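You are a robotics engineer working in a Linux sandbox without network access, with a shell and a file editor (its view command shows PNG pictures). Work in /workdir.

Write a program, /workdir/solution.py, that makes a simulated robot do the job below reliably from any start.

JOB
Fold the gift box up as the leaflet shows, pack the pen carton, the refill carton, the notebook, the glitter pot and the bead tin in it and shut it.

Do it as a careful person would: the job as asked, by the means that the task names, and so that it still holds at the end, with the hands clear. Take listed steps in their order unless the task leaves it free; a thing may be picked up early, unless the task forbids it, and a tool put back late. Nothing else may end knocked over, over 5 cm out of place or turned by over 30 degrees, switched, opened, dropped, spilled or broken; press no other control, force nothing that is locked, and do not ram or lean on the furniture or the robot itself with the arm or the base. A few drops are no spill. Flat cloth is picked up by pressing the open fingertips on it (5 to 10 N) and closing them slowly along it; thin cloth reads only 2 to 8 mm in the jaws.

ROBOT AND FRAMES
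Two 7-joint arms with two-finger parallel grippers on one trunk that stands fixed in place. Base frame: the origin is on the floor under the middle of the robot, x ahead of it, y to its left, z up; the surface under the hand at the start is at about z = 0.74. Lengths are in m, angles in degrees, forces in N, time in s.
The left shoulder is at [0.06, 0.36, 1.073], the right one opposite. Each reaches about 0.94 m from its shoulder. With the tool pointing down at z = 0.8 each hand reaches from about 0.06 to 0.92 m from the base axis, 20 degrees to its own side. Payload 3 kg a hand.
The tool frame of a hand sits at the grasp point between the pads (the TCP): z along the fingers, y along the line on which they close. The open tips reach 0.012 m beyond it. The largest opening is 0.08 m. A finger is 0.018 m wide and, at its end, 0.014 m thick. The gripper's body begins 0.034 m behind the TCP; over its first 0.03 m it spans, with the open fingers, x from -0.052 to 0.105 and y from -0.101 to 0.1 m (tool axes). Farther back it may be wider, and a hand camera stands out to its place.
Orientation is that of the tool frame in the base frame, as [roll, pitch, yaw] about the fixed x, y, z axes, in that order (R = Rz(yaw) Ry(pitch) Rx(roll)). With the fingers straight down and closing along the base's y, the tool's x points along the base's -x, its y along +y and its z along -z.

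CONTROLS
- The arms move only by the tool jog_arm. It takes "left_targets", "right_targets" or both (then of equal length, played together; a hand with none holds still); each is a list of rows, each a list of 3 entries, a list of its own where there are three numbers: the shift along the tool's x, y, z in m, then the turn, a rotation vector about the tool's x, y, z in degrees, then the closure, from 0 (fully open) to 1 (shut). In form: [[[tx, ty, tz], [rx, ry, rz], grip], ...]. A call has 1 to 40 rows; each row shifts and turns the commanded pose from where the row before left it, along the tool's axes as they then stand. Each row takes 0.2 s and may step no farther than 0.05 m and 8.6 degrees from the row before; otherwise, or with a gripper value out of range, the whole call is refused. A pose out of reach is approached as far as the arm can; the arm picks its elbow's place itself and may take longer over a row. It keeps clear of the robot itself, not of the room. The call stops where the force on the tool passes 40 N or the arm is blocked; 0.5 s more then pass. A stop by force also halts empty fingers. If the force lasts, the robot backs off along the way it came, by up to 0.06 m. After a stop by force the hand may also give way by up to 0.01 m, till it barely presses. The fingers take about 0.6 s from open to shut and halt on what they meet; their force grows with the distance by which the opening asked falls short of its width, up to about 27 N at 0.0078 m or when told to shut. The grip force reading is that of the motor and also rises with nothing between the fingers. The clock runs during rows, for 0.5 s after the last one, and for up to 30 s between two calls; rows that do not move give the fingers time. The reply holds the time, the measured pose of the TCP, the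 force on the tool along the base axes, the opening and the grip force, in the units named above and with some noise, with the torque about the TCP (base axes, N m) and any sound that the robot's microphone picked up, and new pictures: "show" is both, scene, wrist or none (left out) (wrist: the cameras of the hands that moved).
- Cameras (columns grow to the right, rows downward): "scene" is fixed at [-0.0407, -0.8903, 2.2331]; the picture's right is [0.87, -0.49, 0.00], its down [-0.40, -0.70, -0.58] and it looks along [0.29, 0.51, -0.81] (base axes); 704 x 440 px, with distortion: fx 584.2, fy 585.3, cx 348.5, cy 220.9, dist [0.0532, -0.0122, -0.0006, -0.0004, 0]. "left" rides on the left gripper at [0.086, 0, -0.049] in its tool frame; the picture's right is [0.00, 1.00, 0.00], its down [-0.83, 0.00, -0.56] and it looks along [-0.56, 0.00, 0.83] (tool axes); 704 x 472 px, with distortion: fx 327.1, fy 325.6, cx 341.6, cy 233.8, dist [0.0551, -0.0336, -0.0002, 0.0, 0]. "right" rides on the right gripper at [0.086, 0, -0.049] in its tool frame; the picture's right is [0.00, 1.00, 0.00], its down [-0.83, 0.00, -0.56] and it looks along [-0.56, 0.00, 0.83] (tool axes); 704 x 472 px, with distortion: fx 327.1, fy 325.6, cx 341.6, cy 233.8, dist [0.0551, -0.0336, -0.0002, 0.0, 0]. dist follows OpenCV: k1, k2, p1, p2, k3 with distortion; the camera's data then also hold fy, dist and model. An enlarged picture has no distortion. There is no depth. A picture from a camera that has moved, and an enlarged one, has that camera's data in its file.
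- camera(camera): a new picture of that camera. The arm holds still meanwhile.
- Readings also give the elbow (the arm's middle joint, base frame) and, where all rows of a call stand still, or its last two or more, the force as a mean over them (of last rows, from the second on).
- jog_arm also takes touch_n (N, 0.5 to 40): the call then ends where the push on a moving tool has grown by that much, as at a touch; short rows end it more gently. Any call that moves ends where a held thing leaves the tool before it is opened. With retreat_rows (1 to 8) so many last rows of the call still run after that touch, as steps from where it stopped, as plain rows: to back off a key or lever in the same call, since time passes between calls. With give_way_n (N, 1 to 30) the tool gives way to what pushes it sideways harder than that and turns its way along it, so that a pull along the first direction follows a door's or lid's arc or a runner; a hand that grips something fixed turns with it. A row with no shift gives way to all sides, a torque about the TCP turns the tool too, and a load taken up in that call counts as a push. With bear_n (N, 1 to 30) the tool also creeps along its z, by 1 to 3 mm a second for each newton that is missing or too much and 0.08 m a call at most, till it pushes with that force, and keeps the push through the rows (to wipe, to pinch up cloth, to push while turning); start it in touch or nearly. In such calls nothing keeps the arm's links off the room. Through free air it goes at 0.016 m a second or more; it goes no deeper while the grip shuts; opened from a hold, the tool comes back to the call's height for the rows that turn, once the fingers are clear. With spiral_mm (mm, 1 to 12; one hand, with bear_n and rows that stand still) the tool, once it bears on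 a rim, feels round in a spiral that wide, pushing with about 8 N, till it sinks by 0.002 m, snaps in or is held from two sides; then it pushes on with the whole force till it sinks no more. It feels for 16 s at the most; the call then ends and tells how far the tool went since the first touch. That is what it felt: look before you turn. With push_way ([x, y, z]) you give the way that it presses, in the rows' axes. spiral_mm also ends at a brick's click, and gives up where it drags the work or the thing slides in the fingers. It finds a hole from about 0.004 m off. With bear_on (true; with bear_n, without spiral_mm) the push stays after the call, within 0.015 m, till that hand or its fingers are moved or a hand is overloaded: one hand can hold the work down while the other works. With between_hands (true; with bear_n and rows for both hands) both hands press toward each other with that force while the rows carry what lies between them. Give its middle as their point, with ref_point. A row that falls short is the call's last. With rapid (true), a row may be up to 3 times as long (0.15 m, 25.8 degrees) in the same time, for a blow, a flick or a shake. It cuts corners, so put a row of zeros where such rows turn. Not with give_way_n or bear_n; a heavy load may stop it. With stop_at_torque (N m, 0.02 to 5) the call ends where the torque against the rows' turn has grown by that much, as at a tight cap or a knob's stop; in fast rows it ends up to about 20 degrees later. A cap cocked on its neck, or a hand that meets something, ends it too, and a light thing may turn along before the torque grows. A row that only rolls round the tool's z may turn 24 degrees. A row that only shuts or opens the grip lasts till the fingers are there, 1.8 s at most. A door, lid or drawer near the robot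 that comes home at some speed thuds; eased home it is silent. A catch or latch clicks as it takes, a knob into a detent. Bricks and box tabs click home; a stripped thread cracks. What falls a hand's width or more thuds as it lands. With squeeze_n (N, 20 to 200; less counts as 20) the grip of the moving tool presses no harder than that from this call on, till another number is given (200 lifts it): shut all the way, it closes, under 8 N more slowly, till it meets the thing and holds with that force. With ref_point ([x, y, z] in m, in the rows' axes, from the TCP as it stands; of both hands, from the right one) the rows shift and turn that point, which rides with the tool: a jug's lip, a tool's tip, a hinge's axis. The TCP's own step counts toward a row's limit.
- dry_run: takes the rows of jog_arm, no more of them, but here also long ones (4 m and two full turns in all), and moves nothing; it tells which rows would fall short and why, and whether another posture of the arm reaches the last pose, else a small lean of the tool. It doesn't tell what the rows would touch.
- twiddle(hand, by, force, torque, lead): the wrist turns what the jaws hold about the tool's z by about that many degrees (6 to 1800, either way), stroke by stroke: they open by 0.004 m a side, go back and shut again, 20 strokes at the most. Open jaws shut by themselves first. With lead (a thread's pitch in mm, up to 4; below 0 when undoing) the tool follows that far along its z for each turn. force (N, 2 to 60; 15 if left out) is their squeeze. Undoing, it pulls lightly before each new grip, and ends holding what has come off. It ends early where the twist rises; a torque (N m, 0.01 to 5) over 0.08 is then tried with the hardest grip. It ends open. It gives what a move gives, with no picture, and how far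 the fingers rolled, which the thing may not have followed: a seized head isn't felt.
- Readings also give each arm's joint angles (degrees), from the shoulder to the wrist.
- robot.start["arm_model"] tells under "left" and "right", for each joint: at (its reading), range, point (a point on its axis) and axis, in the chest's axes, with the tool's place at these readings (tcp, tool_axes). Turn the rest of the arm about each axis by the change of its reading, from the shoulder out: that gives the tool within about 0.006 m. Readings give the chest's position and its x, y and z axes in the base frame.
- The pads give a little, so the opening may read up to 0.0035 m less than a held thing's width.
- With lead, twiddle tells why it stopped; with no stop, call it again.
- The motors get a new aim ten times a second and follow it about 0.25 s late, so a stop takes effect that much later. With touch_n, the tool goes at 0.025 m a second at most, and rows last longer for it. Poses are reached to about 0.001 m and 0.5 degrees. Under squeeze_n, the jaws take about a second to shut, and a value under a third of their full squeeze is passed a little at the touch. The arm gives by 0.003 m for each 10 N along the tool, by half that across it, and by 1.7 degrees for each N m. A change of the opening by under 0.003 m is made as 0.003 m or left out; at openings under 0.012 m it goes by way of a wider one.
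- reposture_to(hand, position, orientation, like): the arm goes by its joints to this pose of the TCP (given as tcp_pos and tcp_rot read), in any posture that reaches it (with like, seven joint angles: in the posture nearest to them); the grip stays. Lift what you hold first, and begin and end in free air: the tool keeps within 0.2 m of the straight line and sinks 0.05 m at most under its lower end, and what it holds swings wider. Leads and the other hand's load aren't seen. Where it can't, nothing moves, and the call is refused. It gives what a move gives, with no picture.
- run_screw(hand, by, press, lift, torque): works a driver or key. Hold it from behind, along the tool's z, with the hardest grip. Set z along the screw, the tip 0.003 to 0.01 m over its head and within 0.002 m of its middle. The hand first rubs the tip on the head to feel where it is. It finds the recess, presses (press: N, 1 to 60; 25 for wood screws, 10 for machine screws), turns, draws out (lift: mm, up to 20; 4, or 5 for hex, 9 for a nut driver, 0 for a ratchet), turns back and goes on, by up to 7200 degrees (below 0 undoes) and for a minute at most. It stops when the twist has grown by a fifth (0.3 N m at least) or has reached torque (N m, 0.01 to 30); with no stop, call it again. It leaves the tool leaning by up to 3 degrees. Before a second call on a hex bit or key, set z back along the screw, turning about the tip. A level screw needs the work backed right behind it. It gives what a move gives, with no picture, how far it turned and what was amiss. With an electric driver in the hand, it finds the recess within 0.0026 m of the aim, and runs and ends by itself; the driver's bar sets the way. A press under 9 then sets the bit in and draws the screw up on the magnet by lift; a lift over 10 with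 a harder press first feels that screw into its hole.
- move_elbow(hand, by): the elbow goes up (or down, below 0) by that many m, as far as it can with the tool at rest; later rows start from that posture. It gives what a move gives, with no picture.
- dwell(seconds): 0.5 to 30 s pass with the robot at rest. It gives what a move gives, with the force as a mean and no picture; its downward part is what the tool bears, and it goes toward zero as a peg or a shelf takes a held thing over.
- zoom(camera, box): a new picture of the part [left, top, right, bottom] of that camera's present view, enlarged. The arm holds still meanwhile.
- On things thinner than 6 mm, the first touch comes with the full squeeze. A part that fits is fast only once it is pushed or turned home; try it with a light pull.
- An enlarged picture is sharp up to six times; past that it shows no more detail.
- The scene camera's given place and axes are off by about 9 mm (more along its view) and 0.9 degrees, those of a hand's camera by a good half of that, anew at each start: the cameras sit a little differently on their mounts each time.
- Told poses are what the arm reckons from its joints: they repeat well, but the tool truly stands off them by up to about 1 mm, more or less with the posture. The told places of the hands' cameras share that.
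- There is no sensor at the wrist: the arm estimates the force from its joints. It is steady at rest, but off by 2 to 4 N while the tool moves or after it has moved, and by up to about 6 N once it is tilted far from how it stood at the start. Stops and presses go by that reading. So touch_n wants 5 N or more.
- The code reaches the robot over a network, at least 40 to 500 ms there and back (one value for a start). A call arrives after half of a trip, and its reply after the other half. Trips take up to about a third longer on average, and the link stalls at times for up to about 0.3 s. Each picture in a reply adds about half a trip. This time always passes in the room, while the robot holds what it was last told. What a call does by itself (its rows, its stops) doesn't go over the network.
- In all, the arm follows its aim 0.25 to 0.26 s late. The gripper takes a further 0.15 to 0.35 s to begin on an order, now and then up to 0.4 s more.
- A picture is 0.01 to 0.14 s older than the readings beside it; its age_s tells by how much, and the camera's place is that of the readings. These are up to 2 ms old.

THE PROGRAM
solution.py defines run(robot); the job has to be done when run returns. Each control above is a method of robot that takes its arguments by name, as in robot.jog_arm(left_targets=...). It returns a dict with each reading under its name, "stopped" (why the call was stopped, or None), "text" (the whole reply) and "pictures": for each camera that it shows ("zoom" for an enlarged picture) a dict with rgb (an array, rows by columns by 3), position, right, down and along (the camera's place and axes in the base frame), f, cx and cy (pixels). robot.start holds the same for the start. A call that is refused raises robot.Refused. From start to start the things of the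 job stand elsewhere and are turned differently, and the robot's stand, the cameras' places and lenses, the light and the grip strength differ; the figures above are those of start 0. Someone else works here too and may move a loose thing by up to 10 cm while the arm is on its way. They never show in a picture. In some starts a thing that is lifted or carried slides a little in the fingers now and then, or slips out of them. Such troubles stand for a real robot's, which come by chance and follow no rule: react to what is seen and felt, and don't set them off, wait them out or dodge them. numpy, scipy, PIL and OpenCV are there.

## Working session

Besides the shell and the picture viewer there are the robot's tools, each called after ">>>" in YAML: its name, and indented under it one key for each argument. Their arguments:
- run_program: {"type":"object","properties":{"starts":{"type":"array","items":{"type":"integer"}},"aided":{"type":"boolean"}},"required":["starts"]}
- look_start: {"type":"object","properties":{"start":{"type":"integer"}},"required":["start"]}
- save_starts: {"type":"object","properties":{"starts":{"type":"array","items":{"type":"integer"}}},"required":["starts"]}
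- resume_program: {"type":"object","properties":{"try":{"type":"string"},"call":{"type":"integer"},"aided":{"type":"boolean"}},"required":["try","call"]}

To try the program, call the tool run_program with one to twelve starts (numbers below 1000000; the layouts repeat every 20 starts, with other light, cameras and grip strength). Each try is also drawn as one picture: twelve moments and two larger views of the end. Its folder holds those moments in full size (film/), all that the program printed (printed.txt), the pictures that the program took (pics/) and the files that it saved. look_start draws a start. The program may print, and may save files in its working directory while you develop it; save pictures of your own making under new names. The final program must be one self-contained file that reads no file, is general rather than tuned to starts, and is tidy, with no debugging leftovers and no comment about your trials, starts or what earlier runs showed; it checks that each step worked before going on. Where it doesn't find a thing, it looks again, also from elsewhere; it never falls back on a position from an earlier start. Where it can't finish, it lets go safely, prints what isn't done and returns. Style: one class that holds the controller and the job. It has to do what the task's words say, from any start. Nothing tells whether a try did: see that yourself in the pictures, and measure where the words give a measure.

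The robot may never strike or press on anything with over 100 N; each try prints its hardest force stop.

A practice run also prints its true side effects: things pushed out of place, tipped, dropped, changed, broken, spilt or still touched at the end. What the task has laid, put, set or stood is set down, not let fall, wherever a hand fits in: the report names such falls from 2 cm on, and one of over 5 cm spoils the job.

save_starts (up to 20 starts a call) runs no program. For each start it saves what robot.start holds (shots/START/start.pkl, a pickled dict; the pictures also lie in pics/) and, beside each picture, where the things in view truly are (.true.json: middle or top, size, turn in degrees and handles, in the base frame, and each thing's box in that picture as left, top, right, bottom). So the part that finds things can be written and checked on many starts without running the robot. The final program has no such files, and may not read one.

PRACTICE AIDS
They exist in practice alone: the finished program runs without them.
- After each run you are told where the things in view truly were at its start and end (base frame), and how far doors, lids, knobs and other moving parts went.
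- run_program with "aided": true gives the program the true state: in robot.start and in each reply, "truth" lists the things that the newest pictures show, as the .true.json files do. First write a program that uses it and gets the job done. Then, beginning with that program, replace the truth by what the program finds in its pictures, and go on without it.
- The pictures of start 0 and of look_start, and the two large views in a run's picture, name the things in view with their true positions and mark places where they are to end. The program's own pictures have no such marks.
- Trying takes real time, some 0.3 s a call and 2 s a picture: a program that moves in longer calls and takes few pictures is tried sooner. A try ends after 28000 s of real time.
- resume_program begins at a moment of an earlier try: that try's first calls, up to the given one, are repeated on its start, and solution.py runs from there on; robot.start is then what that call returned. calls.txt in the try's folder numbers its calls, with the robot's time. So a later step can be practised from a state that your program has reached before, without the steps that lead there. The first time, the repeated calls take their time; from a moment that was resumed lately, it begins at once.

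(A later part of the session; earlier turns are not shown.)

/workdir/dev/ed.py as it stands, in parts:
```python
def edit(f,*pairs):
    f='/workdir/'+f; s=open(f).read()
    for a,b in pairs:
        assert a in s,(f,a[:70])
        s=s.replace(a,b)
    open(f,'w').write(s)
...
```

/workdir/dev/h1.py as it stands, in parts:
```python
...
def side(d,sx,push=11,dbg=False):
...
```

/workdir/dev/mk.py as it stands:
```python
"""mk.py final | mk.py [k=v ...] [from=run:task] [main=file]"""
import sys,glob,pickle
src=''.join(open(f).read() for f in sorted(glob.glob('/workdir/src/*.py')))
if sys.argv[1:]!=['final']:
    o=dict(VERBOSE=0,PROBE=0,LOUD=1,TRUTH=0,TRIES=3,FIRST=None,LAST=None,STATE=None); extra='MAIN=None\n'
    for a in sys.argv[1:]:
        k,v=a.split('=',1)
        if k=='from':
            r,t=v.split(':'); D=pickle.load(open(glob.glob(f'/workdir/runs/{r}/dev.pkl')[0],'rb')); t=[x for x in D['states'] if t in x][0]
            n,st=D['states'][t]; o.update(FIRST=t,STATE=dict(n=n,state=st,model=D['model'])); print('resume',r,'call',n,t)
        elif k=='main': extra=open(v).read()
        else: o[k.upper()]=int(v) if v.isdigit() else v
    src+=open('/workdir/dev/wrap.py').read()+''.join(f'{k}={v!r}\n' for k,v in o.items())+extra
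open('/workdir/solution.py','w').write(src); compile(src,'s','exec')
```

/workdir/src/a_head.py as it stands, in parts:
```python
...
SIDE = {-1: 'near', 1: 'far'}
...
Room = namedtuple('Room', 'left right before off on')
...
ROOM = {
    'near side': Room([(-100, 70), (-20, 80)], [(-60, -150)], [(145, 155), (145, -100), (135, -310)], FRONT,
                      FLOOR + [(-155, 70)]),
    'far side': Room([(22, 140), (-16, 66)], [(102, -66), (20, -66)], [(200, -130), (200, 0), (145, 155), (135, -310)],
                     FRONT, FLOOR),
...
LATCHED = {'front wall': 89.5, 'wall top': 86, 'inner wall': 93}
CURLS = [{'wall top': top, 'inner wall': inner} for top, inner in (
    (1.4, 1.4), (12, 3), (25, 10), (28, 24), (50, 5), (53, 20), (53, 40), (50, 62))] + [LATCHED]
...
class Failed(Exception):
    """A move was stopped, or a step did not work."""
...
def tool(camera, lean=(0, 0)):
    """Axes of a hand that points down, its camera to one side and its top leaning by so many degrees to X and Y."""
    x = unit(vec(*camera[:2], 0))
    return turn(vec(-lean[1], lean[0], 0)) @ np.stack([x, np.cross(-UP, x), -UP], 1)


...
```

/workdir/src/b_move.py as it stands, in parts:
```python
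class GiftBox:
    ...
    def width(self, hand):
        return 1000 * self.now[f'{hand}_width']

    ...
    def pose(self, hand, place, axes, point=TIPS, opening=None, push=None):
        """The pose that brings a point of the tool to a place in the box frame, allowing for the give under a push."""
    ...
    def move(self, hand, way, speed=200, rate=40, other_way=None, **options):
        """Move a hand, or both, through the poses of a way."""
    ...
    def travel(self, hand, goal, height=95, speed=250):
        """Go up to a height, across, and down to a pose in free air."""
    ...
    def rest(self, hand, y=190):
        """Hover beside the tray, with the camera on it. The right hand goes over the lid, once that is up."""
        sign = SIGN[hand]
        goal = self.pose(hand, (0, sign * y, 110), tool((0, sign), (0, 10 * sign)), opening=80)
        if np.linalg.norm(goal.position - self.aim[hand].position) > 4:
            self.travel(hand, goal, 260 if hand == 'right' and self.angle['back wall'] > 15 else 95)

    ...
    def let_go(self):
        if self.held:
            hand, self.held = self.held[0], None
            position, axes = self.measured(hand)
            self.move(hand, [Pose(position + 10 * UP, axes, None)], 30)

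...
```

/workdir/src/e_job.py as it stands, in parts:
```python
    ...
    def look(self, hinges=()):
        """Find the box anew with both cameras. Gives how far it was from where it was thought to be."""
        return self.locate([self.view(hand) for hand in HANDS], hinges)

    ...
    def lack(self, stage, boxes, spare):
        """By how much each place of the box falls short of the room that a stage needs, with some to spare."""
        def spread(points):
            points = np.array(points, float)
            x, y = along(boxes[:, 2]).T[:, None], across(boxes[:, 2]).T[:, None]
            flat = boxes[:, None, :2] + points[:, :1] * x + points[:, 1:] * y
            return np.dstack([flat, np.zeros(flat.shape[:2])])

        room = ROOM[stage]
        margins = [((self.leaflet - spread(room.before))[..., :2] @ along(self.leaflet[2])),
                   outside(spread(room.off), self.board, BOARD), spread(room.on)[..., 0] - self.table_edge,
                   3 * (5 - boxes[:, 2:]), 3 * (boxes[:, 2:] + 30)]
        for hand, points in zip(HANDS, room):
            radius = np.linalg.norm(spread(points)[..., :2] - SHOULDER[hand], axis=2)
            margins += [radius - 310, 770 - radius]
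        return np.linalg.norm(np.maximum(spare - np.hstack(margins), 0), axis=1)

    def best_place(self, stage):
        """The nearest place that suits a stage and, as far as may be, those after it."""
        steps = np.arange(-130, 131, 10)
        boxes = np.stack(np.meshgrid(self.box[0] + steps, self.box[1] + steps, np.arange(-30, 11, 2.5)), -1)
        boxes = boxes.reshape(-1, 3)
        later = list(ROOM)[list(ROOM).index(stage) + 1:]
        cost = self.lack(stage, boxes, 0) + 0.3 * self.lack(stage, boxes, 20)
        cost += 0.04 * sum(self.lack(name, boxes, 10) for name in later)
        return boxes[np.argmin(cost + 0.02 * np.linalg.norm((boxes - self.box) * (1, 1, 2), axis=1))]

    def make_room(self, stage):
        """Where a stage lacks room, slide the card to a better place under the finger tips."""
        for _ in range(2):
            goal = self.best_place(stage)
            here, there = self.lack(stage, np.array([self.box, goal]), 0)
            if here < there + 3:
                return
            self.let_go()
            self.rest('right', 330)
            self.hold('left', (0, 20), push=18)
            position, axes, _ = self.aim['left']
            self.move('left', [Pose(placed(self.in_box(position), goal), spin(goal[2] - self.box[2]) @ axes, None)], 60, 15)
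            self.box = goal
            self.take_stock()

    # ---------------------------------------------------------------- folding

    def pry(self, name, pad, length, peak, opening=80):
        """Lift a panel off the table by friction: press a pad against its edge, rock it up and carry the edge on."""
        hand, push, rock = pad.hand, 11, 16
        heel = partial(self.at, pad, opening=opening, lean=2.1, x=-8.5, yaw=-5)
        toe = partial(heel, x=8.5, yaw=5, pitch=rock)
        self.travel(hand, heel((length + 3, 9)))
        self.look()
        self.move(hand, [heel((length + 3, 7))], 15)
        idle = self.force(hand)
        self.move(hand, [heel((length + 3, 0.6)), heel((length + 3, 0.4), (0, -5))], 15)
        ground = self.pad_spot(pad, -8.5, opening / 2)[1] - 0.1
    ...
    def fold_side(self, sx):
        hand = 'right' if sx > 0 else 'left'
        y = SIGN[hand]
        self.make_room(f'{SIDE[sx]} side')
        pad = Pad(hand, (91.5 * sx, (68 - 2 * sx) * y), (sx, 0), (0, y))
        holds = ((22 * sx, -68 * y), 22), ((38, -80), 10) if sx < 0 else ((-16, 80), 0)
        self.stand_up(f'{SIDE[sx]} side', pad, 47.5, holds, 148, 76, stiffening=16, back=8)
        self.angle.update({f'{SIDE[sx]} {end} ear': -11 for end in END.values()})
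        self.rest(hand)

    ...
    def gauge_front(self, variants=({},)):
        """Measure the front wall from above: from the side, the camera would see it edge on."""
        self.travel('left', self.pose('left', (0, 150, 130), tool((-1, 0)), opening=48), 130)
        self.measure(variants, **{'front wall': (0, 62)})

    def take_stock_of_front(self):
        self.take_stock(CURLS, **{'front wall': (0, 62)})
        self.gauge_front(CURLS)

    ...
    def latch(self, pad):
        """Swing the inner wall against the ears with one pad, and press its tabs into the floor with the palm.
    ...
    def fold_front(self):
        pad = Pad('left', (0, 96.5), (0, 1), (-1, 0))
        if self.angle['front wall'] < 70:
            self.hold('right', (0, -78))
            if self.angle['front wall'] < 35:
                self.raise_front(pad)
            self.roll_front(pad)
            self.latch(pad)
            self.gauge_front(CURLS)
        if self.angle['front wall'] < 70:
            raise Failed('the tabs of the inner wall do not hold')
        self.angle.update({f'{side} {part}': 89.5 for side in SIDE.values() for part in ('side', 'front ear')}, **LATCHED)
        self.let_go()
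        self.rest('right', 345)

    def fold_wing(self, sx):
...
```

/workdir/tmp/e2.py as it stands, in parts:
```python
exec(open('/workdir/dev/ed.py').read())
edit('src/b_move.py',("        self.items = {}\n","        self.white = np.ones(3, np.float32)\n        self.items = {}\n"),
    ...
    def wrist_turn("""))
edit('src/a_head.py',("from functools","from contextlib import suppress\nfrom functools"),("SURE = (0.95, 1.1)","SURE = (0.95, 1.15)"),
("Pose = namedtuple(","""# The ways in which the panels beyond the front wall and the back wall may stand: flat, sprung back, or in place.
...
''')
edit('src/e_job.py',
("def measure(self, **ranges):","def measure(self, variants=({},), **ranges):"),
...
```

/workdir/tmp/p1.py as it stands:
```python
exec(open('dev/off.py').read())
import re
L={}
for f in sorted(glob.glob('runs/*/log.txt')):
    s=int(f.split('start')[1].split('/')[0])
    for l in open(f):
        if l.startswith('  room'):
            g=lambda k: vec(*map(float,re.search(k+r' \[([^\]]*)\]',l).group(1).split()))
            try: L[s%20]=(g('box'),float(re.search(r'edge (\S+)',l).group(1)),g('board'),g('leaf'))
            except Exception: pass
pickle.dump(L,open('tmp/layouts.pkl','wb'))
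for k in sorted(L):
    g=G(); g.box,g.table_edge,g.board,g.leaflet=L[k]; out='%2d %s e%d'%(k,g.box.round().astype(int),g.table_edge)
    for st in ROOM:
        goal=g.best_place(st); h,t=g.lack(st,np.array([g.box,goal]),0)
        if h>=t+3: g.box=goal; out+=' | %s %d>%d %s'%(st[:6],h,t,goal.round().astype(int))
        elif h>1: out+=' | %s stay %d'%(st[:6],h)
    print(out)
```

```bash
cd /workdir; cat dev/ed.py; cat > tmp/e1.py <<'EOF'
exec(open('dev/ed.py').read())
s=open('src/e_job.py').read()
a=s.index('    def make_room(self, stage):'); b=s.index('    # ---------------------------------------------------------------- folding')
s=s[:a]+'''    def make_room(self, stage):
        """Where a stage lacks room, slide the box to a better place by its near side."""
        goal = self.best_place(stage)
        here, there = self.lack(stage, np.array([self.box, goal]), 0)
        if here < there + 3:
            return

        def pinch(opening, z=24):
            return self.pose('left', (-92, 20, z), tool((0, 1)), opening=opening)

        self.let_go()
        self.rest('right', 330)
        self.travel('left', pinch(40, 85))
        self.look()
        self.travel('left', pinch(40), 85)
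        self.move('left', [pinch(0)] * 4)
        gripped = 1 < self.width('left') < 6
        if gripped:
            self.box = goal
            self.move('left', [pinch(0)], 60, 15)
        self.move('left', [pinch(24)] * 3 + [pinch(24, 90)], 100)
        self.rest('right', 330)
        self.look()
        if not gripped:
            raise Failed('the side is not between the fingers')

'''+s[b:]
s=s.replace("""        self.make_room(f'{SIDE[sx]} side')
""","""        if sx > 0:
            self.make_room('far side')
""")
s=s.replace("""            self.latch(pad)
            self.gauge_front(CURLS)
        if self.angle['front wall'] < 70:
            raise Failed('the tabs of the inner wall do not hold')
        self.angle.update({f'{side} {part}': 89.5 for side in SIDE.values() for part in ('side', 'front ear')}, **LATCHED)
        self.let_go()
        self.rest('right', 345)
""","""            self.latch(pad)
            self.angle.update(TRUED, **LATCHED)
            self.take_stock_of_front()
        if self.angle['front wall'] < 70:
            raise Failed('the tabs of the inner wall do not hold')
        self.angle.update(TRUED, **LATCHED)
""")
open('src/e_job.py','w').write(s)
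s=open('src/a_head.py').read()
a=s.index("    'near side': Room("); b=s.index("    'far side': Room(")
s=s[:a]+s[b:]
s=s.replace("""CURLS = [{""","""TRUED = {f'{side} {part}': 89.5 for side in SIDE.values() for part in ('side', 'front ear')}
CURLS = [{""")
open('src/a_head.py','w').write(s)
EOF
python3 tmp/e1.py; python3 dev/mk.py final; python3 tmp/p1.py; grep -n "def gauge" -A28 src/c_see.py
```

```text
def edit(f,*pairs):
    f='/workdir/'+f; s=open(f).read()
    for a,b in pairs:
        assert a in s,(f,a[:70])
        s=s.replace(a,b)
    open(f,'w').write(s)
def between(f,a,b,new):
    f='/workdir/'+f; s=open(f).read(); i=s.index(a); j=s.index(b,i+1) if b else len(s); open(f,'w').write(s[:i]+new+s[j:])
 0 [ 576 -105  -32] e316 | far si 6>0 [ 536 -105  -12]
 1 [ 478 -153    0] e216 | far si 82>0 [ 398 -193   -2] | tray 64>0 [ 438 -153    5] | far wi 62>0 [ 408 -183   -2] | near w 37>0 [ 488 -113   -2] | lid 54>0 [ 428 -113   -2]
 2 [555 -29 -14] e318 | tray 30>0 [525 -79  -2]
 3 [ 533 -169   -6] e368 | far wi 28>0 [533 -99  -2]
 4 [ 477 -218   20] e268 | far si 105>0 [ 437 -198   -5] | tray 39>0 [ 467 -228   -2] | far wi 74>0 [ 457 -168  -10] | near w 36>0 [ 477 -118    0]
 5 [ 570 -150  -14] e318 | far si 3>0 [ 530 -120  -12]
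 6 [ 493 -173   16] e316 | far si 33>0 [ 493 -133   -5]
 7 [ 590 -209   -8] e316 | far si 68>0 [ 520 -119   -8]
 8 [ 529 -112  -16] e268 | far si 9>0 [489 -82  -5]
 9 [523 -39  21] e318 | far si 49>0 [523 -39  -2]
10 [ 577 -201   -2] e418 | far wi 108>0 [577 -71  -2] | near w stay 1
11 [558 -73  11] e414 | far si 18>0 [548 -73  -2] | near w 18>0 [588 -23  -2]
12 [ 645 -116  -22] e416 | tray 38>0 [575 -56  -2]
13 [583 -45 -32] e414 | far si 5>0 [603 -35  -8]
14 [ 666 -145   -9] e416 | far si 20>0 [556 -95  -2] | tray stay 1 | near w 14>0 [596 -15  -2]
15 [ 409 -128   12] e266 | far si 42>0 [ 379 -208   -2] | tray 82>0 [ 429 -268    5] | far wi 91>0 [ 409 -178   -2] | near w 39>0 [ 449 -138    2] | lid 45>0 [ 389 -138   -2]
16 [ 464 -148   -7] e316 | tray 5>0 [ 484 -148   -2] | near w 3>0 [ 494 -108   -2]
17 [ 554 -162   17] e318 | far si 35>0 [ 514 -122  -10]
19 [ 360 -163    6] e216 | far si stay 2 | tray 78>0 [ 430 -263    5] | far wi 83>0 [ 410 -183   -2] | near w 36>0 [ 450 -143    2] | lid 50>0 [ 390 -163   -2]
224:    def gauge(self, views, name, low, high, variants):
225-        """Find the fold of a panel between two angles, and which variant of the folds beyond it suits best."""
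226-        angles, found = np.arange(low, high + 1, 2.0), []
227-        for variant in variants:
228-            scores = []
229-            for angle in angles:
230-                self.angle.update({name: angle, **variant})
231-                scores.append(sum((self.snap(self.outline(view, family(name), True), 1)[1] - 0.35).sum() for view in views))
232-            scores = np.convolve(np.pad(scores, 1, 'edge'), [1, 2, 1], 'valid')
233-            found.append((scores.max(), {name: angles[scores.argmax()], **variant}))
234-        self.angle.update(max(found, key=lambda pair: pair[0])[1])
```

```bash
cd /workdir; cat > tmp/e2.py <<'EOF'
exec(open('dev/ed.py').read())
edit('src/e_job.py',("3 * (boxes[:, 2:] + 30)","3 * (boxes[:, 2:] + 13)"),("np.arange(-30, 11, 2.5)","np.arange(-15, 8, 2.5)"))
EOF
python3 tmp/e2.py; python3 dev/mk.py final; python3 tmp/p1.py; cat dev/mock.py | head -40; ls runs | tail -30
```

```text
 0 [ 576 -105  -32] e316 | far si 57>0 [546 -85  -5]
 1 [ 478 -153    0] e216 | far si 82>0 [ 398 -193   -2] | tray 64>0 [ 438 -153    5] | far wi 62>0 [ 408 -183   -2] | near w 37>0 [ 488 -113   -2] | lid 54>0 [ 428 -113   -2]
 2 [555 -29 -14] e318 | far si 3>0 [525 -59  -2]
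 3 [ 533 -169   -6] e368 | far wi 28>0 [533 -99  -2]
 4 [ 477 -218   20] e268 | far si 105>0 [ 437 -198   -5] | tray 39>0 [ 467 -228   -2] | far wi 74>0 [ 427 -178   -5] | near w 35>0 [ 477 -118    0]
 5 [ 570 -150  -14] e318 | far si 4>0 [ 530 -100   -5]
 6 [ 493 -173   16] e316 | far si 33>0 [ 493 -133   -5]
 7 [ 590 -209   -8] e316 | far si 68>0 [ 520 -129   -5] | near w 5>0 [510 -99  -5]
 8 [ 529 -112  -16] e268 | far si 13>0 [489 -82  -5]
 9 [523 -39  21] e318 | far si 49>0 [523 -39  -2]
10 [ 577 -201   -2] e418 | far wi 108>0 [577 -71  -2] | near w stay 1
11 [558 -73  11] e414 | far si 18>0 [548 -73  -2] | near w 18>0 [588 -23  -2]
12 [ 645 -116  -22] e416 | far si 27>0 [585 -46  -2]
13 [583 -45 -32] e414 | far si 56>0 [593 -45  -5]
14 [ 666 -145   -9] e416 | far si 20>0 [556 -95  -2] | tray stay 1 | near w 14>0 [596 -15  -2]
15 [ 409 -128   12] e266 | far si 42>0 [ 379 -208   -2] | tray 82>0 [ 429 -268    5] | far wi 91>0 [ 409 -178   -2] | near w 39>0 [ 449 -138    2] | lid 45>0 [ 389 -138   -2]
16 [ 464 -148   -7] e316 | tray 5>0 [ 484 -148   -2] | near w 3>0 [ 494 -108   -2]
17 [ 554 -162   17] e318 | far si 35>0 [ 484 -132   -2]
19 [ 360 -163    6] e216 | far si stay 2 | tray 78>0 [ 430 -263    5] | far wi 83>0 [ 410 -183   -2] | near w 36>0 [ 450 -143    2] | lid 50>0 [ 390 -163   -2]
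exec(open('/workdir/dev/off.py').read())
class Robot:
    class Refused(Exception): pass
    def __init__(s):
        s.start=pickle.load(open('/workdir/shots/8/start.pkl','rb')); s.t=0; s.n=0; s.S={k:v for k,v in s.start.items() if k!='pictures'}; s.obj=None
        s.P={h:(vec(*s.S[h+'_tcp_pos']),Rotation.from_euler('xyz',s.S[h+'_tcp_rot'],degrees=True).as_matrix()) for h in HANDS}
    def rep(s): s.n+=1; s.t+=.2; return dict(s.S,stopped=None,text='click',time_s=s.t)
    def jog_arm(s,left_targets=None,right_targets=None,**o):
        for h,rows in(('left',left_targets),('right',right_targets)):
            if not rows: continue
            assert len(rows)<=40; p,R=s.P[h]; json.dumps(rows)
            for a,b,g in rows:
                assert np.linalg.norm(a)<=.05+1e-9 and np.linalg.norm(b)<=8.6 and 0<=g<=1,(a,b,g); p=p+R@a; R=R@turn(b)
            s.P[h]=p,R; s.S[h+'_tcp_pos']=list(p); s.S[h+'_tcp_rot']=list(Rotation.from_matrix(R).as_euler('xyz',degrees=True))
            z=(p+R@vec(0,0,.012))[2]*1000-740; s.S[h+'_wrist_force']=[0,0,30*(z<3)]; s.S[h+'_width']=max(.08*(1-g),s.obj or .003); n=len(rows)
        s.t+=.2*n+.5; return s.rep()
    def dwell(s,seconds): s.t+=seconds; return s.rep()
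class M(GiftBox):
    def view(s,h): s.robot.rep()
    def find_white(s,v): pass
    def fit(s,*a,**k): pass
    def agreement(s,*a): return 100,1
    def seek_box(s,*a): s.box=vec(529,-111,-16)
    def find_room(s,v): s.table_edge=268; s.board=vec(434,322,68); s.leaflet=vec(740,-30,-12)
    def gauge(s,v,n,a,b,w): s.angle[n]={'flap':67,'front wall':47 if len(w)==1 else 89.5,'back wall':89 if s.angle['lid']>80 else 37,'lid':91}.get(n,90) if b>55 else 15
    def find_item(s,n,v,m,r,f,y=None):
        if r==190 and n not in s.items: return 2,vec(440,220+50*list(ITEMS).index(n),-22)
        return 2,vec(*m)
    def pick(s,n): s.robot.obj=ITEMS[n][0][1]/1000; super().pick(n)
    def attempt(s,t,*a):
        t0=s.robot.t; r=super().attempt(t,*a); print(t,s.robot.n,round(s.robot.t-t0),end=' | '); return r
r=Robot(); M(r).run(); print(r.t)
088_start48
089_start48
090_start48
091_start61
091_start62
091_start63
091_start65
091_start66
091_start67
091_start69
091_start70
091_start71
091_start73
091_start76
091_start79
092_start66
093_start66
094_start79
095_start79
096_start79
097_start80
097_start81
097_start84
097_start86
097_start89
097_start91
097_start92
097_start93
097_start95
097_start99
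```

```bash
cd /workdir; python3 dev/mk.py final; python3 dev/mock.py | tail -3; python3 dev/mk.py truth=0 loud=0 probe=0
```

```text
find the card 19 36 | fold the near side 51 50 | fold the far side 95 66 | fold the back ears 113 37 | fold the front ears 134 41 | fold the front wall 177 73 | fold the far wing 208 50 | fold the near wing 240 48 | fold the flap 265 43 | raise the lid 286 48 | pack the pen carton 306 31 | pack the refill carton 324 28 | pack the notebook 337 22 | pack the glitter pot 350 22 | pack the bead tin 363 23 | check the order 365 3 | shut the lid 398 59 | The box is folded, packed and shut.
680.1000000000015
```

>>> run_program:
  starts: [119,101,104,115,100,112,118,113,110,114]
  aided: true

```text
start 119: the program ran to its end; ended at 866 s after 433 calls; force stops 0; side effects: none; picture: runs/098_start119/film.png
truly, at the start (base frame, m): gift box middle [0.36, -0.163, 0.741], turned -174.0 degrees; pen carton middle [0.435, 0.168, 0.768], turned 96.0 degrees; gift box inside top [0.36, -0.165, 0.743], turned -174.0 degrees; refill carton middle [0.493, 0.167, 0.766], turned 99.0 degrees; notebook middle [0.591, 0.142, 0.766], turned 102.0 degrees; glitter pot middle [0.553, 0.231, 0.767], turned 98.0 degrees; bead tin middle [0.627, 0.241, 0.767], turned 98.0 degrees; gift box leaflet middle [0.701, -0.288, 0.873], turned -84.0 degrees; gift box left side middle [0.475, -0.151, 0.741], turned to 0.0 degrees (shut 90.0, open 0.0); gift box left back ear middle [0.487, -0.271, 0.741], turned to 0.0 degrees (shut 90.0, open 0.0); gift box left front ear middle [0.462, -0.03, 0.741], turned to -0.0 degrees (shut 90.0, open 0.0); gift box back wall middle [0.372, -0.283, 0.741], turned to -0.0 degrees (shut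 90.0, open 0.0); gift box left lid wing middle [0.489, -0.391, 0.741], turned to 0.0 degrees (shut 90.0, open 0.0); gift box front wall middle [0.347, -0.043, 0.741], turned to -0.0 degrees (shut 90.0, open 0.0); gift box lid middle [0.383, -0.398, 0.741], turned to 0.0 degrees (shut 90.0, open 0.0); gift box wall top middle [0.344, -0.016, 0.741], turned to -0.0 degrees (shut 90.0, open 0.0)
truly, at the end (base frame, m): gift box middle [0.38, -0.146, 0.741], turned 177.0 degrees; gift box wall top middle [0.384, -0.052, 0.79], turned to 87.7 degrees (shut 90.0, open 0.0); gift box front wall middle [0.384, -0.049, 0.766], turned to 89.4 degrees (shut 90.0, open 0.0); gift box inner wall middle [0.384, -0.056, 0.766], turned to 91.6 degrees (shut 90.0, open 0.0); gift box lid flap middle [0.384, -0.06, 0.77], turned to 86.9 degrees (shut 90.0, open 0.0); gift box lid middle [0.38, -0.153, 0.79], turned to 92.6 degrees (shut 90.0, open 0.0); gift box right lid wing middle [0.292, -0.146, 0.771], turned to 87.9 degrees (shut 90.0, open 0.0); gift box right side middle [0.288, -0.141, 0.766], turned to 89.4 degrees (shut 90.0, open 0.0); gift box left side middle [0.472, -0.15, 0.766], turned to 89.2 degrees (shut 90.0, open 0.0); order board middle [0.539, 0.183, 0.749], turned 98.0 degrees; gift box back wall middle [0.376, -0.243, 0.766], turned to 87.3 degrees (shut 90.0, open 0.0); gift box leaflet middle [0.701, -0.288, 0.873], turned -84.0 degrees
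truly, parts that move: gift box left side turns from 90 (shut) to 0 (open) degrees: 0 at the start, 0 to 145.6 on the way, 89.2 at the end; gift box left back ear turns from 90 (shut) to 0 (open) degrees: 0 at the start, -26.2 to 151.8 on the way, 89.4 at the end; gift box left front ear turns from 90 (shut) to 0 (open) degrees: -0 at the start, -26.2 to 153.2 on the way, 89.6 at the end; gift box back wall turns from 90 (shut) to 0 (open) degrees: -0 at the start, -0.2 to 90.5 on the way, 87.3 at the end; gift box left lid wing turns from 90 (shut) to 0 (open) degrees: 0 at the start, 0 to 153.2 on the way, 88.9 at the end; gift box front wall turns from 90 (shut) to 0 (open) degrees: -0 at the start, -0 to 89.8 on the way, 89.4 at the end; gift box lid turns from 90 (shut) to 0 (open) degrees: 0 at the start, -0.5 to 92.6 on the way, 92.6 at the end; gift box wall top turns from 90 (shut) to 0 (open) degrees: -0 at the start, -0 to 88.9 on the way, 87.7 at the end
The box is folded, packed and shut.
end 270 MB 433 866 rt 1098

start 101: the program ran to its end; ended at 558 s after 318 calls; force stops 1, the hardest at 40 N; side effects: none; picture: runs/098_start101/film.png
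truly, at the start (base frame, m): gift box middle [0.478, -0.153, 0.741], turned 180.0 degrees; pen carton middle [0.537, 0.231, 0.768], turned -85.0 degrees; gift box inside top [0.478, -0.154, 0.743], turned 180.0 degrees; refill carton middle [0.479, 0.234, 0.766], turned -83.0 degrees; notebook middle [0.382, 0.261, 0.766], turned -79.0 degrees; glitter pot middle [0.418, 0.171, 0.767], turned -83.0 degrees; bead tin middle [0.343, 0.162, 0.767], turned -83.0 degrees; gift box right front ear middle [0.364, -0.029, 0.741], turned to -0.0 degrees (shut 90.0, open 0.0); gift box front wall middle [0.479, -0.032, 0.741], turned to -0.0 degrees (shut 90.0, open 0.0); gift box wall top middle [0.479, -0.005, 0.741], turned to -0.0 degrees (shut 90.0, open 0.0); order board middle [0.432, 0.219, 0.749], turned -83.0 degrees; gift box inner wall middle [0.48, 0.022, 0.741], turned to 0.0 degrees (shut 90.0, open 0.0); gift box right side middle [0.363, -0.152, 0.741], turned to 0.0 degrees (shut 90.0, open 0.0); gift box left front ear middle [0.595, -0.031, 0.741], turned to -0.0 degrees (shut 90.0, open 0.0); gift box left side middle [0.594, -0.154, 0.741], turned to 0.0 degrees (shut 90.0, open 0.0); gift box right back ear middle [0.362, -0.272, 0.741], turned to 0.0 degrees (shut 90.0, open 0.0)
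truly, at the end (base frame, m): gift box middle [0.466, -0.126, 0.742], turned -179.0 degrees; gift box inside top [0.466, -0.127, 0.743], turned -179.0 degrees; refill carton middle [0.479, 0.234, 0.766], turned -83.0 degrees; notebook middle [0.382, 0.261, 0.766], turned -79.0 degrees; glitter pot middle [0.418, 0.171, 0.767], turned -83.0 degrees; gift box lid middle [0.471, -0.362, 0.741], turned to 0.0 degrees (shut 90.0, open 0.0); gift box back wall middle [0.469, -0.246, 0.742], turned to -0.0 degrees (shut 90.0, open 0.0); gift box lid flap middle [0.474, -0.473, 0.742], turned to 0.2 degrees (shut 90.0, open 0.0); gift box right lid wing middle [0.384, -0.367, 0.76], turned to 89.2 degrees (shut 90.0, open 0.0); gift box left lid wing middle [0.558, -0.363, 0.76], turned to 89.9 degrees (shut 90.0, open 0.0); gift box right back ear middle [0.404, -0.222, 0.766], turned to 86.4 degrees (shut 90.0, open 0.0); gift box left back ear middle [0.533, -0.22, 0.766], turned to 84.8 degrees (shut 90.0, open 0.0); gift box right side middle [0.375, -0.128, 0.766], turned to 89.7 degrees (shut 90.0, open 0.0); gift box left side middle [0.558, -0.124, 0.766], turned to 89.2 degrees (shut 90.0, open 0.0); gift box leaflet middle [0.713, -0.212, 0.873], turned -93.0 degrees; gift box inner wall middle [0.464, -0.036, 0.766], turned to 90.9 degrees (shut 90.0, open 0.0)
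truly, parts that move: gift box right front ear turns from 90 (shut) to 0 (open) degrees: -0 at the start, -27.7 to 153 on the way, 89.6 at the end; gift box front wall turns from 90 (shut) to 0 (open) degrees: -0 at the start, -0 to 89.7 on the way, 89.4 at the end; gift box wall top turns from 90 (shut) to 0 (open) degrees: -0 at the start, -0 to 89.7 on the way, 88.4 at the end; gift box inner wall turns from 90 (shut) to 0 (open) degrees: 0 at the start, 0 to 107.1 on the way, 90.9 at the end; gift box right side turns from 90 (shut) to 0 (open) degrees: 0 at the start, 0 to 146.2 on the way, 89.7 at the end; gift box left front ear turns from 90 (shut) to 0 (open) degrees: -0 at the start, -27.9 to 153.1 on the way, 89.6 at the end; gift box left side turns from 90 (shut) to 0 (open) degrees: 0 at the start, 0 to 146.2 on the way, 89.2 at the end; gift box right back ear turns from 90 (shut) to 0 (open) degrees: 0 at the start, -27.7 to 154.8 on the way, 86.4 at the end
To fold the flap has failed: stopped in row 4 (left hand): the force on the tool passed its limit at 40 N (the readings are from after the stop) (hand on the other arm); the commanded pose is now the measured one.
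To fold the flap has failed: a pose of the left hand is out of reach.
To fold the flap has failed: a pose of the left hand is out of reach.
To fold the flap has failed: a pose of the left hand is out of reach.
Not done: fold the flap, raise the lid, pack the pen carton, pack the refill carton, pack the notebook, pack the glitter pot, pack the bead tin, check the order, shut the lid.
end 270 MB 318 558 rt 758

start 104: the program ran to its end; ended at 937 s after 547 calls; force stops 1, the hardest at 40 N; side effects: none; picture: runs/098_start104/film.png
truly, at the start (base frame, m): gift box middle [0.477, -0.219, 0.741], turned -160.0 degrees; pen carton middle [0.563, 0.202, 0.768], turned -63.0 degrees; gift box inside top [0.477, -0.22, 0.743], turned -160.0 degrees; refill carton middle [0.509, 0.184, 0.766], turned -61.0 degrees; notebook middle [0.409, 0.172, 0.766], turned -57.0 degrees; glitter pot middle [0.476, 0.103, 0.767], turned -61.0 degrees; bead tin middle [0.41, 0.066, 0.767], turned -61.0 degrees; order board middle [0.471, 0.152, 0.749], turned -61.0 degrees; gift box left side middle [0.585, -0.179, 0.741], turned to 0.0 degrees (shut 90.0, open 0.0); gift box left front ear middle [0.543, -0.064, 0.741], turned to -0.0 degrees (shut 90.0, open 0.0); gift box leaflet middle [0.813, -0.054, 0.873], turned -103.0 degrees; gift box left back ear middle [0.627, -0.291, 0.741], turned to 0.0 degrees (shut 90.0, open 0.0); gift box front wall middle [0.435, -0.105, 0.741], turned to -0.0 degrees (shut 90.0, open 0.0); gift box wall top middle [0.425, -0.08, 0.741], turned to -0.0 degrees (shut 90.0, open 0.0); gift box inner wall middle [0.416, -0.054, 0.741], turned to 0.0 degrees (shut 90.0, open 0.0); gift box back wall middle [0.519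, -0.332, 0.741], turned to -0.0 degrees (shut 90.0, open 0.0)
truly, at the end (base frame, m): gift box middle [0.468, -0.118, 0.741], turned -179.0 degrees; gift box wall top middle [0.466, -0.025, 0.79], turned to 79.0 degrees (shut 90.0, open 0.0); gift box front wall middle [0.466, -0.021, 0.766], turned to 89.5 degrees (shut 90.0, open 0.0); gift box inner wall middle [0.466, -0.028, 0.767], turned to 100.0 degrees (shut 90.0, open 0.0); gift box lid flap middle [0.467, -0.033, 0.771], turned to 87.2 degrees (shut 90.0, open 0.0); order board middle [0.471, 0.152, 0.749], turned -61.0 degrees; gift box lid middle [0.468, -0.125, 0.79], turned to 92.4 degrees (shut 90.0, open 0.0); gift box right lid wing middle [0.38, -0.123, 0.771], turned to 88.8 degrees (shut 90.0, open 0.0); gift box right side middle [0.376, -0.12, 0.766], turned to 89.2 degrees (shut 90.0, open 0.0); gift box left side middle [0.56, -0.117, 0.766], turned to 89.2 degrees (shut 90.0, open 0.0); gift box back wall middle [0.469, -0.216, 0.766], turned to 87.3 degrees (shut 90.0, open 0.0); gift box right back ear middle [0.404, -0.213, 0.766], turned to 89.4 degrees (shut 90.0, open 0.0); gift box leaflet middle [0.813, -0.054, 0.873], turned -103.0 degrees
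truly, parts that move: gift box left side turns from 90 (shut) to 0 (open) degrees: 0 at the start, 0 to 145.1 on the way, 89.2 at the end; gift box left front ear turns from 90 (shut) to 0 (open) degrees: -0 at the start, -24.4 to 152 on the way, 89.6 at the end; gift box left back ear turns from 90 (shut) to 0 (open) degrees: 0 at the start, -24.3 to 153.3 on the way, 89.3 at the end; gift box front wall turns from 90 (shut) to 0 (open) degrees: -0 at the start, -0 to 89.9 on the way, 89.5 at the end; gift box wall top turns from 90 (shut) to 0 (open) degrees: -0 at the start, -0 to 80.5 on the way, 79 at the end; gift box inner wall turns from 90 (shut) to 0 (open) degrees: 0 at the start, 0 to 109.7 on the way, 100 at the end; gift box back wall turns from 90 (shut) to 0 (open) degrees: -0 at the start, -0.2 to 90.5 on the way, 87.3 at the end; gift box right side turns from 90 (shut) to 0 (open) degrees: 0 at the start, 0 to 144.9 on the way, 89.2 at the end
To raise the lid has failed: stopped in row 19 (right hand): the force on the tool passed its limit at 40 N (the readings are from after the stop); the commanded pose is now the measured one.
The box is folded, packed and shut.
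end 270 MB 547 937 rt 1261

start 115: the program ran to its end; ended at 421 s after 240 calls; force stops 1, the hardest at 40 N; side effects: none; picture: runs/098_start115/film.png
truly, at the start (base frame, m): gift box middle [0.41, -0.128, 0.741], turned -168.0 degrees; pen carton middle [0.436, 0.179, 0.768], turned 97.0 degrees; gift box inside top [0.41, -0.13, 0.743], turned -168.0 degrees; refill carton middle [0.494, 0.178, 0.766], turned 99.0 degrees; notebook middle [0.591, 0.154, 0.766], turned 103.0 degrees; glitter pot middle [0.552, 0.243, 0.767], turned 99.0 degrees; bead tin middle [0.627, 0.254, 0.767], turned 99.0 degrees; gift box left side middle [0.523, -0.104, 0.741], turned to 0.0 degrees (shut 90.0, open 0.0); gift box leaflet middle [0.697, -0.218, 0.873], turned -85.0 degrees; gift box left back ear middle [0.548, -0.222, 0.741], turned to 0.0 degrees (shut 90.0, open 0.0); gift box back wall middle [0.435, -0.246, 0.741], turned to -0.0 degrees (shut 90.0, open 0.0); gift box left front ear middle [0.498, 0.016, 0.741], turned to -0.0 degrees (shut 90.0, open 0.0); gift box front wall middle [0.386, -0.01, 0.741], turned to -0.0 degrees (shut 90.0, open 0.0); gift box right side middle [0.297, -0.151, 0.741], turned to 0.0 degrees (shut 90.0, open 0.0); gift box left lid wing middle [0.562, -0.341, 0.741], turned to 0.0 degrees (shut 90.0, open 0.0); gift box wall top middle [0.38, 0.017, 0.741], turned to -0.0 degrees (shut 90.0, open 0.0)
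truly, at the end (base frame, m): gift box middle [0.429, -0.232, 0.741], turned -175.0 degrees; pen carton middle [0.436, 0.179, 0.768], turned 97.0 degrees; gift box inside top [0.429, -0.233, 0.743], turned -175.0 degrees; refill carton middle [0.494, 0.178, 0.766], turned 99.0 degrees; notebook middle [0.591, 0.154, 0.766], turned 103.0 degrees; glitter pot middle [0.552, 0.243, 0.767], turned 99.0 degrees; bead tin middle [0.627, 0.254, 0.767], turned 99.0 degrees; gift box back wall middle [0.44, -0.352, 0.742], turned to 0.0 degrees (shut 90.0, open 0.0); gift box left back ear middle [0.506, -0.327, 0.768], turned to 71.1 degrees (shut 90.0, open 0.0); gift box right back ear middle [0.37, -0.339, 0.768], turned to 72.2 degrees (shut 90.0, open 0.0); gift box lid middle [0.451, -0.467, 0.742], turned to -0.0 degrees (shut 90.0, open 0.0); gift box inner wall middle [0.418, -0.127, 0.795], turned to 61.9 degrees (shut 90.0, open 0.0); gift box wall top middle [0.416, -0.105, 0.782], turned to 42.7 degrees (shut 90.0, open 0.0); gift box front wall middle [0.418, -0.12, 0.76], turned to 50.5 degrees (shut 90.0, open 0.0); gift box right lid wing middle [0.346, -0.48, 0.742], turned to 0.0 degrees (shut 90.0, open 0.0); gift box left lid wing middle [0.557, -0.46, 0.742], turned to 0.0 degrees (shut 90.0, open 0.0)
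truly, parts that move: gift box left side turns from 90 (shut) to 0 (open) degrees: 0 at the start, 0 to 146.6 on the way, 84.9 at the end; gift box left back ear turns from 90 (shut) to 0 (open) degrees: 0 at the start, -27.9 to 152.4 on the way, 71.1 at the end; gift box back wall turns from 90 (shut) to 0 (open) degrees: -0 at the start, -0 to 0.6 on the way, 0 at the end; gift box left front ear turns from 90 (shut) to 0 (open) degrees: -0 at the start, -27.9 to 151.7 on the way, 82.6 at the end; gift box front wall turns from 90 (shut) to 0 (open) degrees: -0 at the start, -0 to 89.7 on the way, 50.5 at the end; gift box right side turns from 90 (shut) to 0 (open) degrees: 0 at the start, 0 to 145.4 on the way, 84.2 at the end; gift box left lid wing turns from 90 (shut) to 0 (open) degrees: 0 at the start, 0 to 0 on the way, 0 at the end; gift box wall top turns from 90 (shut) to 0 (open) degrees: -0 at the start, -0 to 72.1 on the way, 42.7 at the end
To fold the front wall has failed: stopped in row 9 (right hand): the force on the tool passed its limit at 40 N (the readings are from after the stop); the commanded pose is now the measured one.
To fold the front wall has failed: stopped in row 3 (left hand): the force on the tool changed by as much as was asked; the commanded pose now lies on the row's line, as far along as the tool got.
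To fold the front wall has failed: stopped in row 5 (left hand): the force on the tool changed by as much as was asked; the commanded pose now lies on the row's line, as far along as the tool got.
To fold the front wall has failed: stopped in row 5 (left hand): the force on the tool changed by as much as was asked; the commanded pose now lies on the row's line, as far along as the tool got.
Not done: fold the front wall, fold the far wing, fold the near wing, fold the flap, raise the lid, pack the pen carton, pack the refill carton, pack the notebook, pack the glitter pot, pack the bead tin, check the order, shut the lid.
end 270 MB 240 421 rt 613

start 100: the program ran to its end; ended at 723 s after 329 calls; force stops 1, the hardest at 40 N; side effects: none; picture: runs/098_start100/film.png
truly, at the start (base frame, m): gift box middle [0.577, -0.106, 0.741], turned 148.0 degrees; pen carton middle [0.563, 0.401, 0.768], turned -28.0 degrees; gift box inside top [0.576, -0.107, 0.743], turned 148.0 degrees; refill carton middle [0.529, 0.354, 0.766], turned -25.0 degrees; notebook middle [0.455, 0.287, 0.766], turned -22.0 degrees; glitter pot middle [0.549, 0.269, 0.767], turned -26.0 degrees; bead tin middle [0.517, 0.201, 0.767], turned -26.0 degrees; gift box right side middle [0.479, -0.044, 0.741], turned to 0.0 degrees (shut 90.0, open 0.0); gift box right back ear middle [0.415, -0.146, 0.741], turned to 0.0 degrees (shut 90.0, open 0.0); order board middle [0.517, 0.306, 0.749], turned -26.0 degrees; gift box back wall middle [0.512, -0.208, 0.741], turned to -0.0 degrees (shut 90.0, open 0.0); gift box right front ear middle [0.544, 0.06, 0.741], turned to -0.0 degrees (shut 90.0, open 0.0); gift box right lid wing middle [0.36, -0.252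, 0.741], turned to 0.0 degrees (shut 90.0, open 0.0); gift box front wall middle [0.641, -0.003, 0.741], turned to -0.0 degrees (shut 90.0, open 0.0); gift box lid middle [0.451, -0.306, 0.741], turned to 0.0 degrees (shut 90.0, open 0.0); gift box wall top middle [0.655, 0.02, 0.741], turned to -0.0 degrees (shut 90.0, open 0.0)
truly, at the end (base frame, m): pen carton middle [0.563, 0.401, 0.768], turned -28.0 degrees; refill carton middle [0.529, 0.354, 0.766], turned -25.0 degrees; notebook middle [0.455, 0.287, 0.766], turned -22.0 degrees; glitter pot middle [0.549, 0.269, 0.767], turned -26.0 degrees; bead tin middle [0.517, 0.201, 0.767], turned -26.0 degrees; gift box back wall middle [0.517, -0.196, 0.742], turned to -0.0 degrees (shut 90.0, open 0.0); gift box lid flap middle [0.491, -0.421, 0.742], turned to 0.2 degrees (shut 90.0, open 0.0); gift box lid middle [0.504, -0.311, 0.741], turned to 0.0 degrees (shut 90.0, open 0.0); gift box left lid wing middle [0.59, -0.324, 0.76], turned to 90.3 degrees (shut 90.0, open 0.0); gift box right lid wing middle [0.417, -0.304, 0.76], turned to 89.3 degrees (shut 90.0, open 0.0); gift box leaflet middle [0.886, -0.069, 0.873], turned -95.0 degrees
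truly, parts that move: gift box right side turns from 90 (shut) to 0 (open) degrees: 0 at the start, 0 to 144.5 on the way, 88.9 at the end; gift box right back ear turns from 90 (shut) to 0 (open) degrees: 0 at the start, -23.1 to 153.6 on the way, 88.4 at the end; gift box back wall turns from 90 (shut) to 0 (open) degrees: -0 at the start, -0.2 to 0.5 on the way, -0 at the end; gift box right front ear turns from 90 (shut) to 0 (open) degrees: -0 at the start, -23.2 to 153.5 on the way, 89.6 at the end; gift box right lid wing turns from 90 (shut) to 0 (open) degrees: 0 at the start, 0 to 152.2 on the way, 89.3 at the end; gift box front wall turns from 90 (shut) to 0 (open) degrees: -0 at the start, -0 to 89.5 on the way, 89.4 at the end; gift box lid turns from 90 (shut) to 0 (open) degrees: 0 at the start, -0.1 to 0.2 on the way, 0 at the end; gift box wall top turns from 90 (shut) to 0 (open) degrees: -0 at the start, -0 to 84.6 on the way, 84.1 at the end
To fold the flap has failed: stopped in row 17 (right hand): the arm was blocked; the commanded pose is now the measured one.
To fold the flap has failed: a pose of the right hand is out of reach.
To fold the flap has failed: a pose of the right hand is out of reach.
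To fold the flap has failed: a pose of the left hand is out of reach.
Not done: fold the flap, raise the lid, pack the pen carton, pack the refill carton, pack the notebook, pack the glitter pot, pack the bead tin, check the order, shut the lid.
end 270 MB 329 723 rt 886

start 112: the program ran to its end; ended at 774 s after 401 calls; force stops 0; side effects: none; picture: runs/098_start112/film.png
truly, at the start (base frame, m): gift box middle [0.646, -0.117, 0.741], turned 158.0 degrees; pen carton middle [0.649, 0.305, 0.768], turned 91.0 degrees; gift box inside top [0.645, -0.118, 0.743], turned 158.0 degrees; refill carton middle [0.706, 0.298, 0.766], turned 94.0 degrees; notebook middle [0.801, 0.265, 0.766], turned 97.0 degrees; glitter pot middle [0.771, 0.357, 0.767], turned 93.0 degrees; bead tin middle [0.846, 0.361, 0.767], turned 93.0 degrees; gift box front wall middle [0.691, -0.005, 0.741], turned to -0.0 degrees (shut 90.0, open 0.0); gift box right side middle [0.539, -0.073, 0.741], turned to 0.0 degrees (shut 90.0, open 0.0); gift box right front ear middle [0.585, 0.04, 0.741], turned to -0.0 degrees (shut 90.0, open 0.0); gift box wall top middle [0.702, 0.02, 0.741], turned to -0.0 degrees (shut 90.0, open 0.0); gift box inner wall middle [0.712, 0.045, 0.741], turned to 0.0 degrees (shut 90.0, open 0.0); gift box left side middle [0.753, -0.161, 0.741], turned to 0.0 degrees (shut 90.0, open 0.0); gift box left front ear middle [0.799, -0.047, 0.741], turned to -0.0 degrees (shut 90.0, open 0.0); gift box back wall middle [0.6, -0.228, 0.741], turned to -0.0 degrees (shut 90.0, open 0.0); gift box right back ear middle [0.493, -0.184, 0.741], turned to 0.0 degrees (shut 90.0, open 0.0)
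truly, at the end (base frame, m): gift box middle [0.578, -0.033, 0.741], turned 177.0 degrees; gift box wall top middle [0.583, 0.06, 0.79], turned to 85.6 degrees (shut 90.0, open 0.0); gift box front wall middle [0.584, 0.064, 0.766], turned to 89.4 degrees (shut 90.0, open 0.0); gift box inner wall middle [0.583, 0.056, 0.766], turned to 93.6 degrees (shut 90.0, open 0.0); gift box lid flap middle [0.583, 0.052, 0.77], turned to 87.0 degrees (shut 90.0, open 0.0); gift box lid middle [0.578, -0.04, 0.79], turned to 92.5 degrees (shut 90.0, open 0.0); gift box right lid wing middle [0.491, -0.032, 0.771], turned to 91.6 degrees (shut 90.0, open 0.0); gift box left lid wing middle [0.664, -0.042, 0.771], turned to 91.8 degrees (shut 90.0, open 0.0); gift box right side middle [0.486, -0.028, 0.766], turned to 89.4 degrees (shut 90.0, open 0.0); gift box left side middle [0.67, -0.038, 0.766], turned to 89.2 degrees (shut 90.0, open 0.0); order board middle [0.754, 0.311, 0.749], turned 93.0 degrees; gift box back wall middle [0.572, -0.131, 0.766], turned to 87.4 degrees (shut 90.0, open 0.0); gift box leaflet middle [0.952, -0.07, 0.873], turned -84.0 degrees
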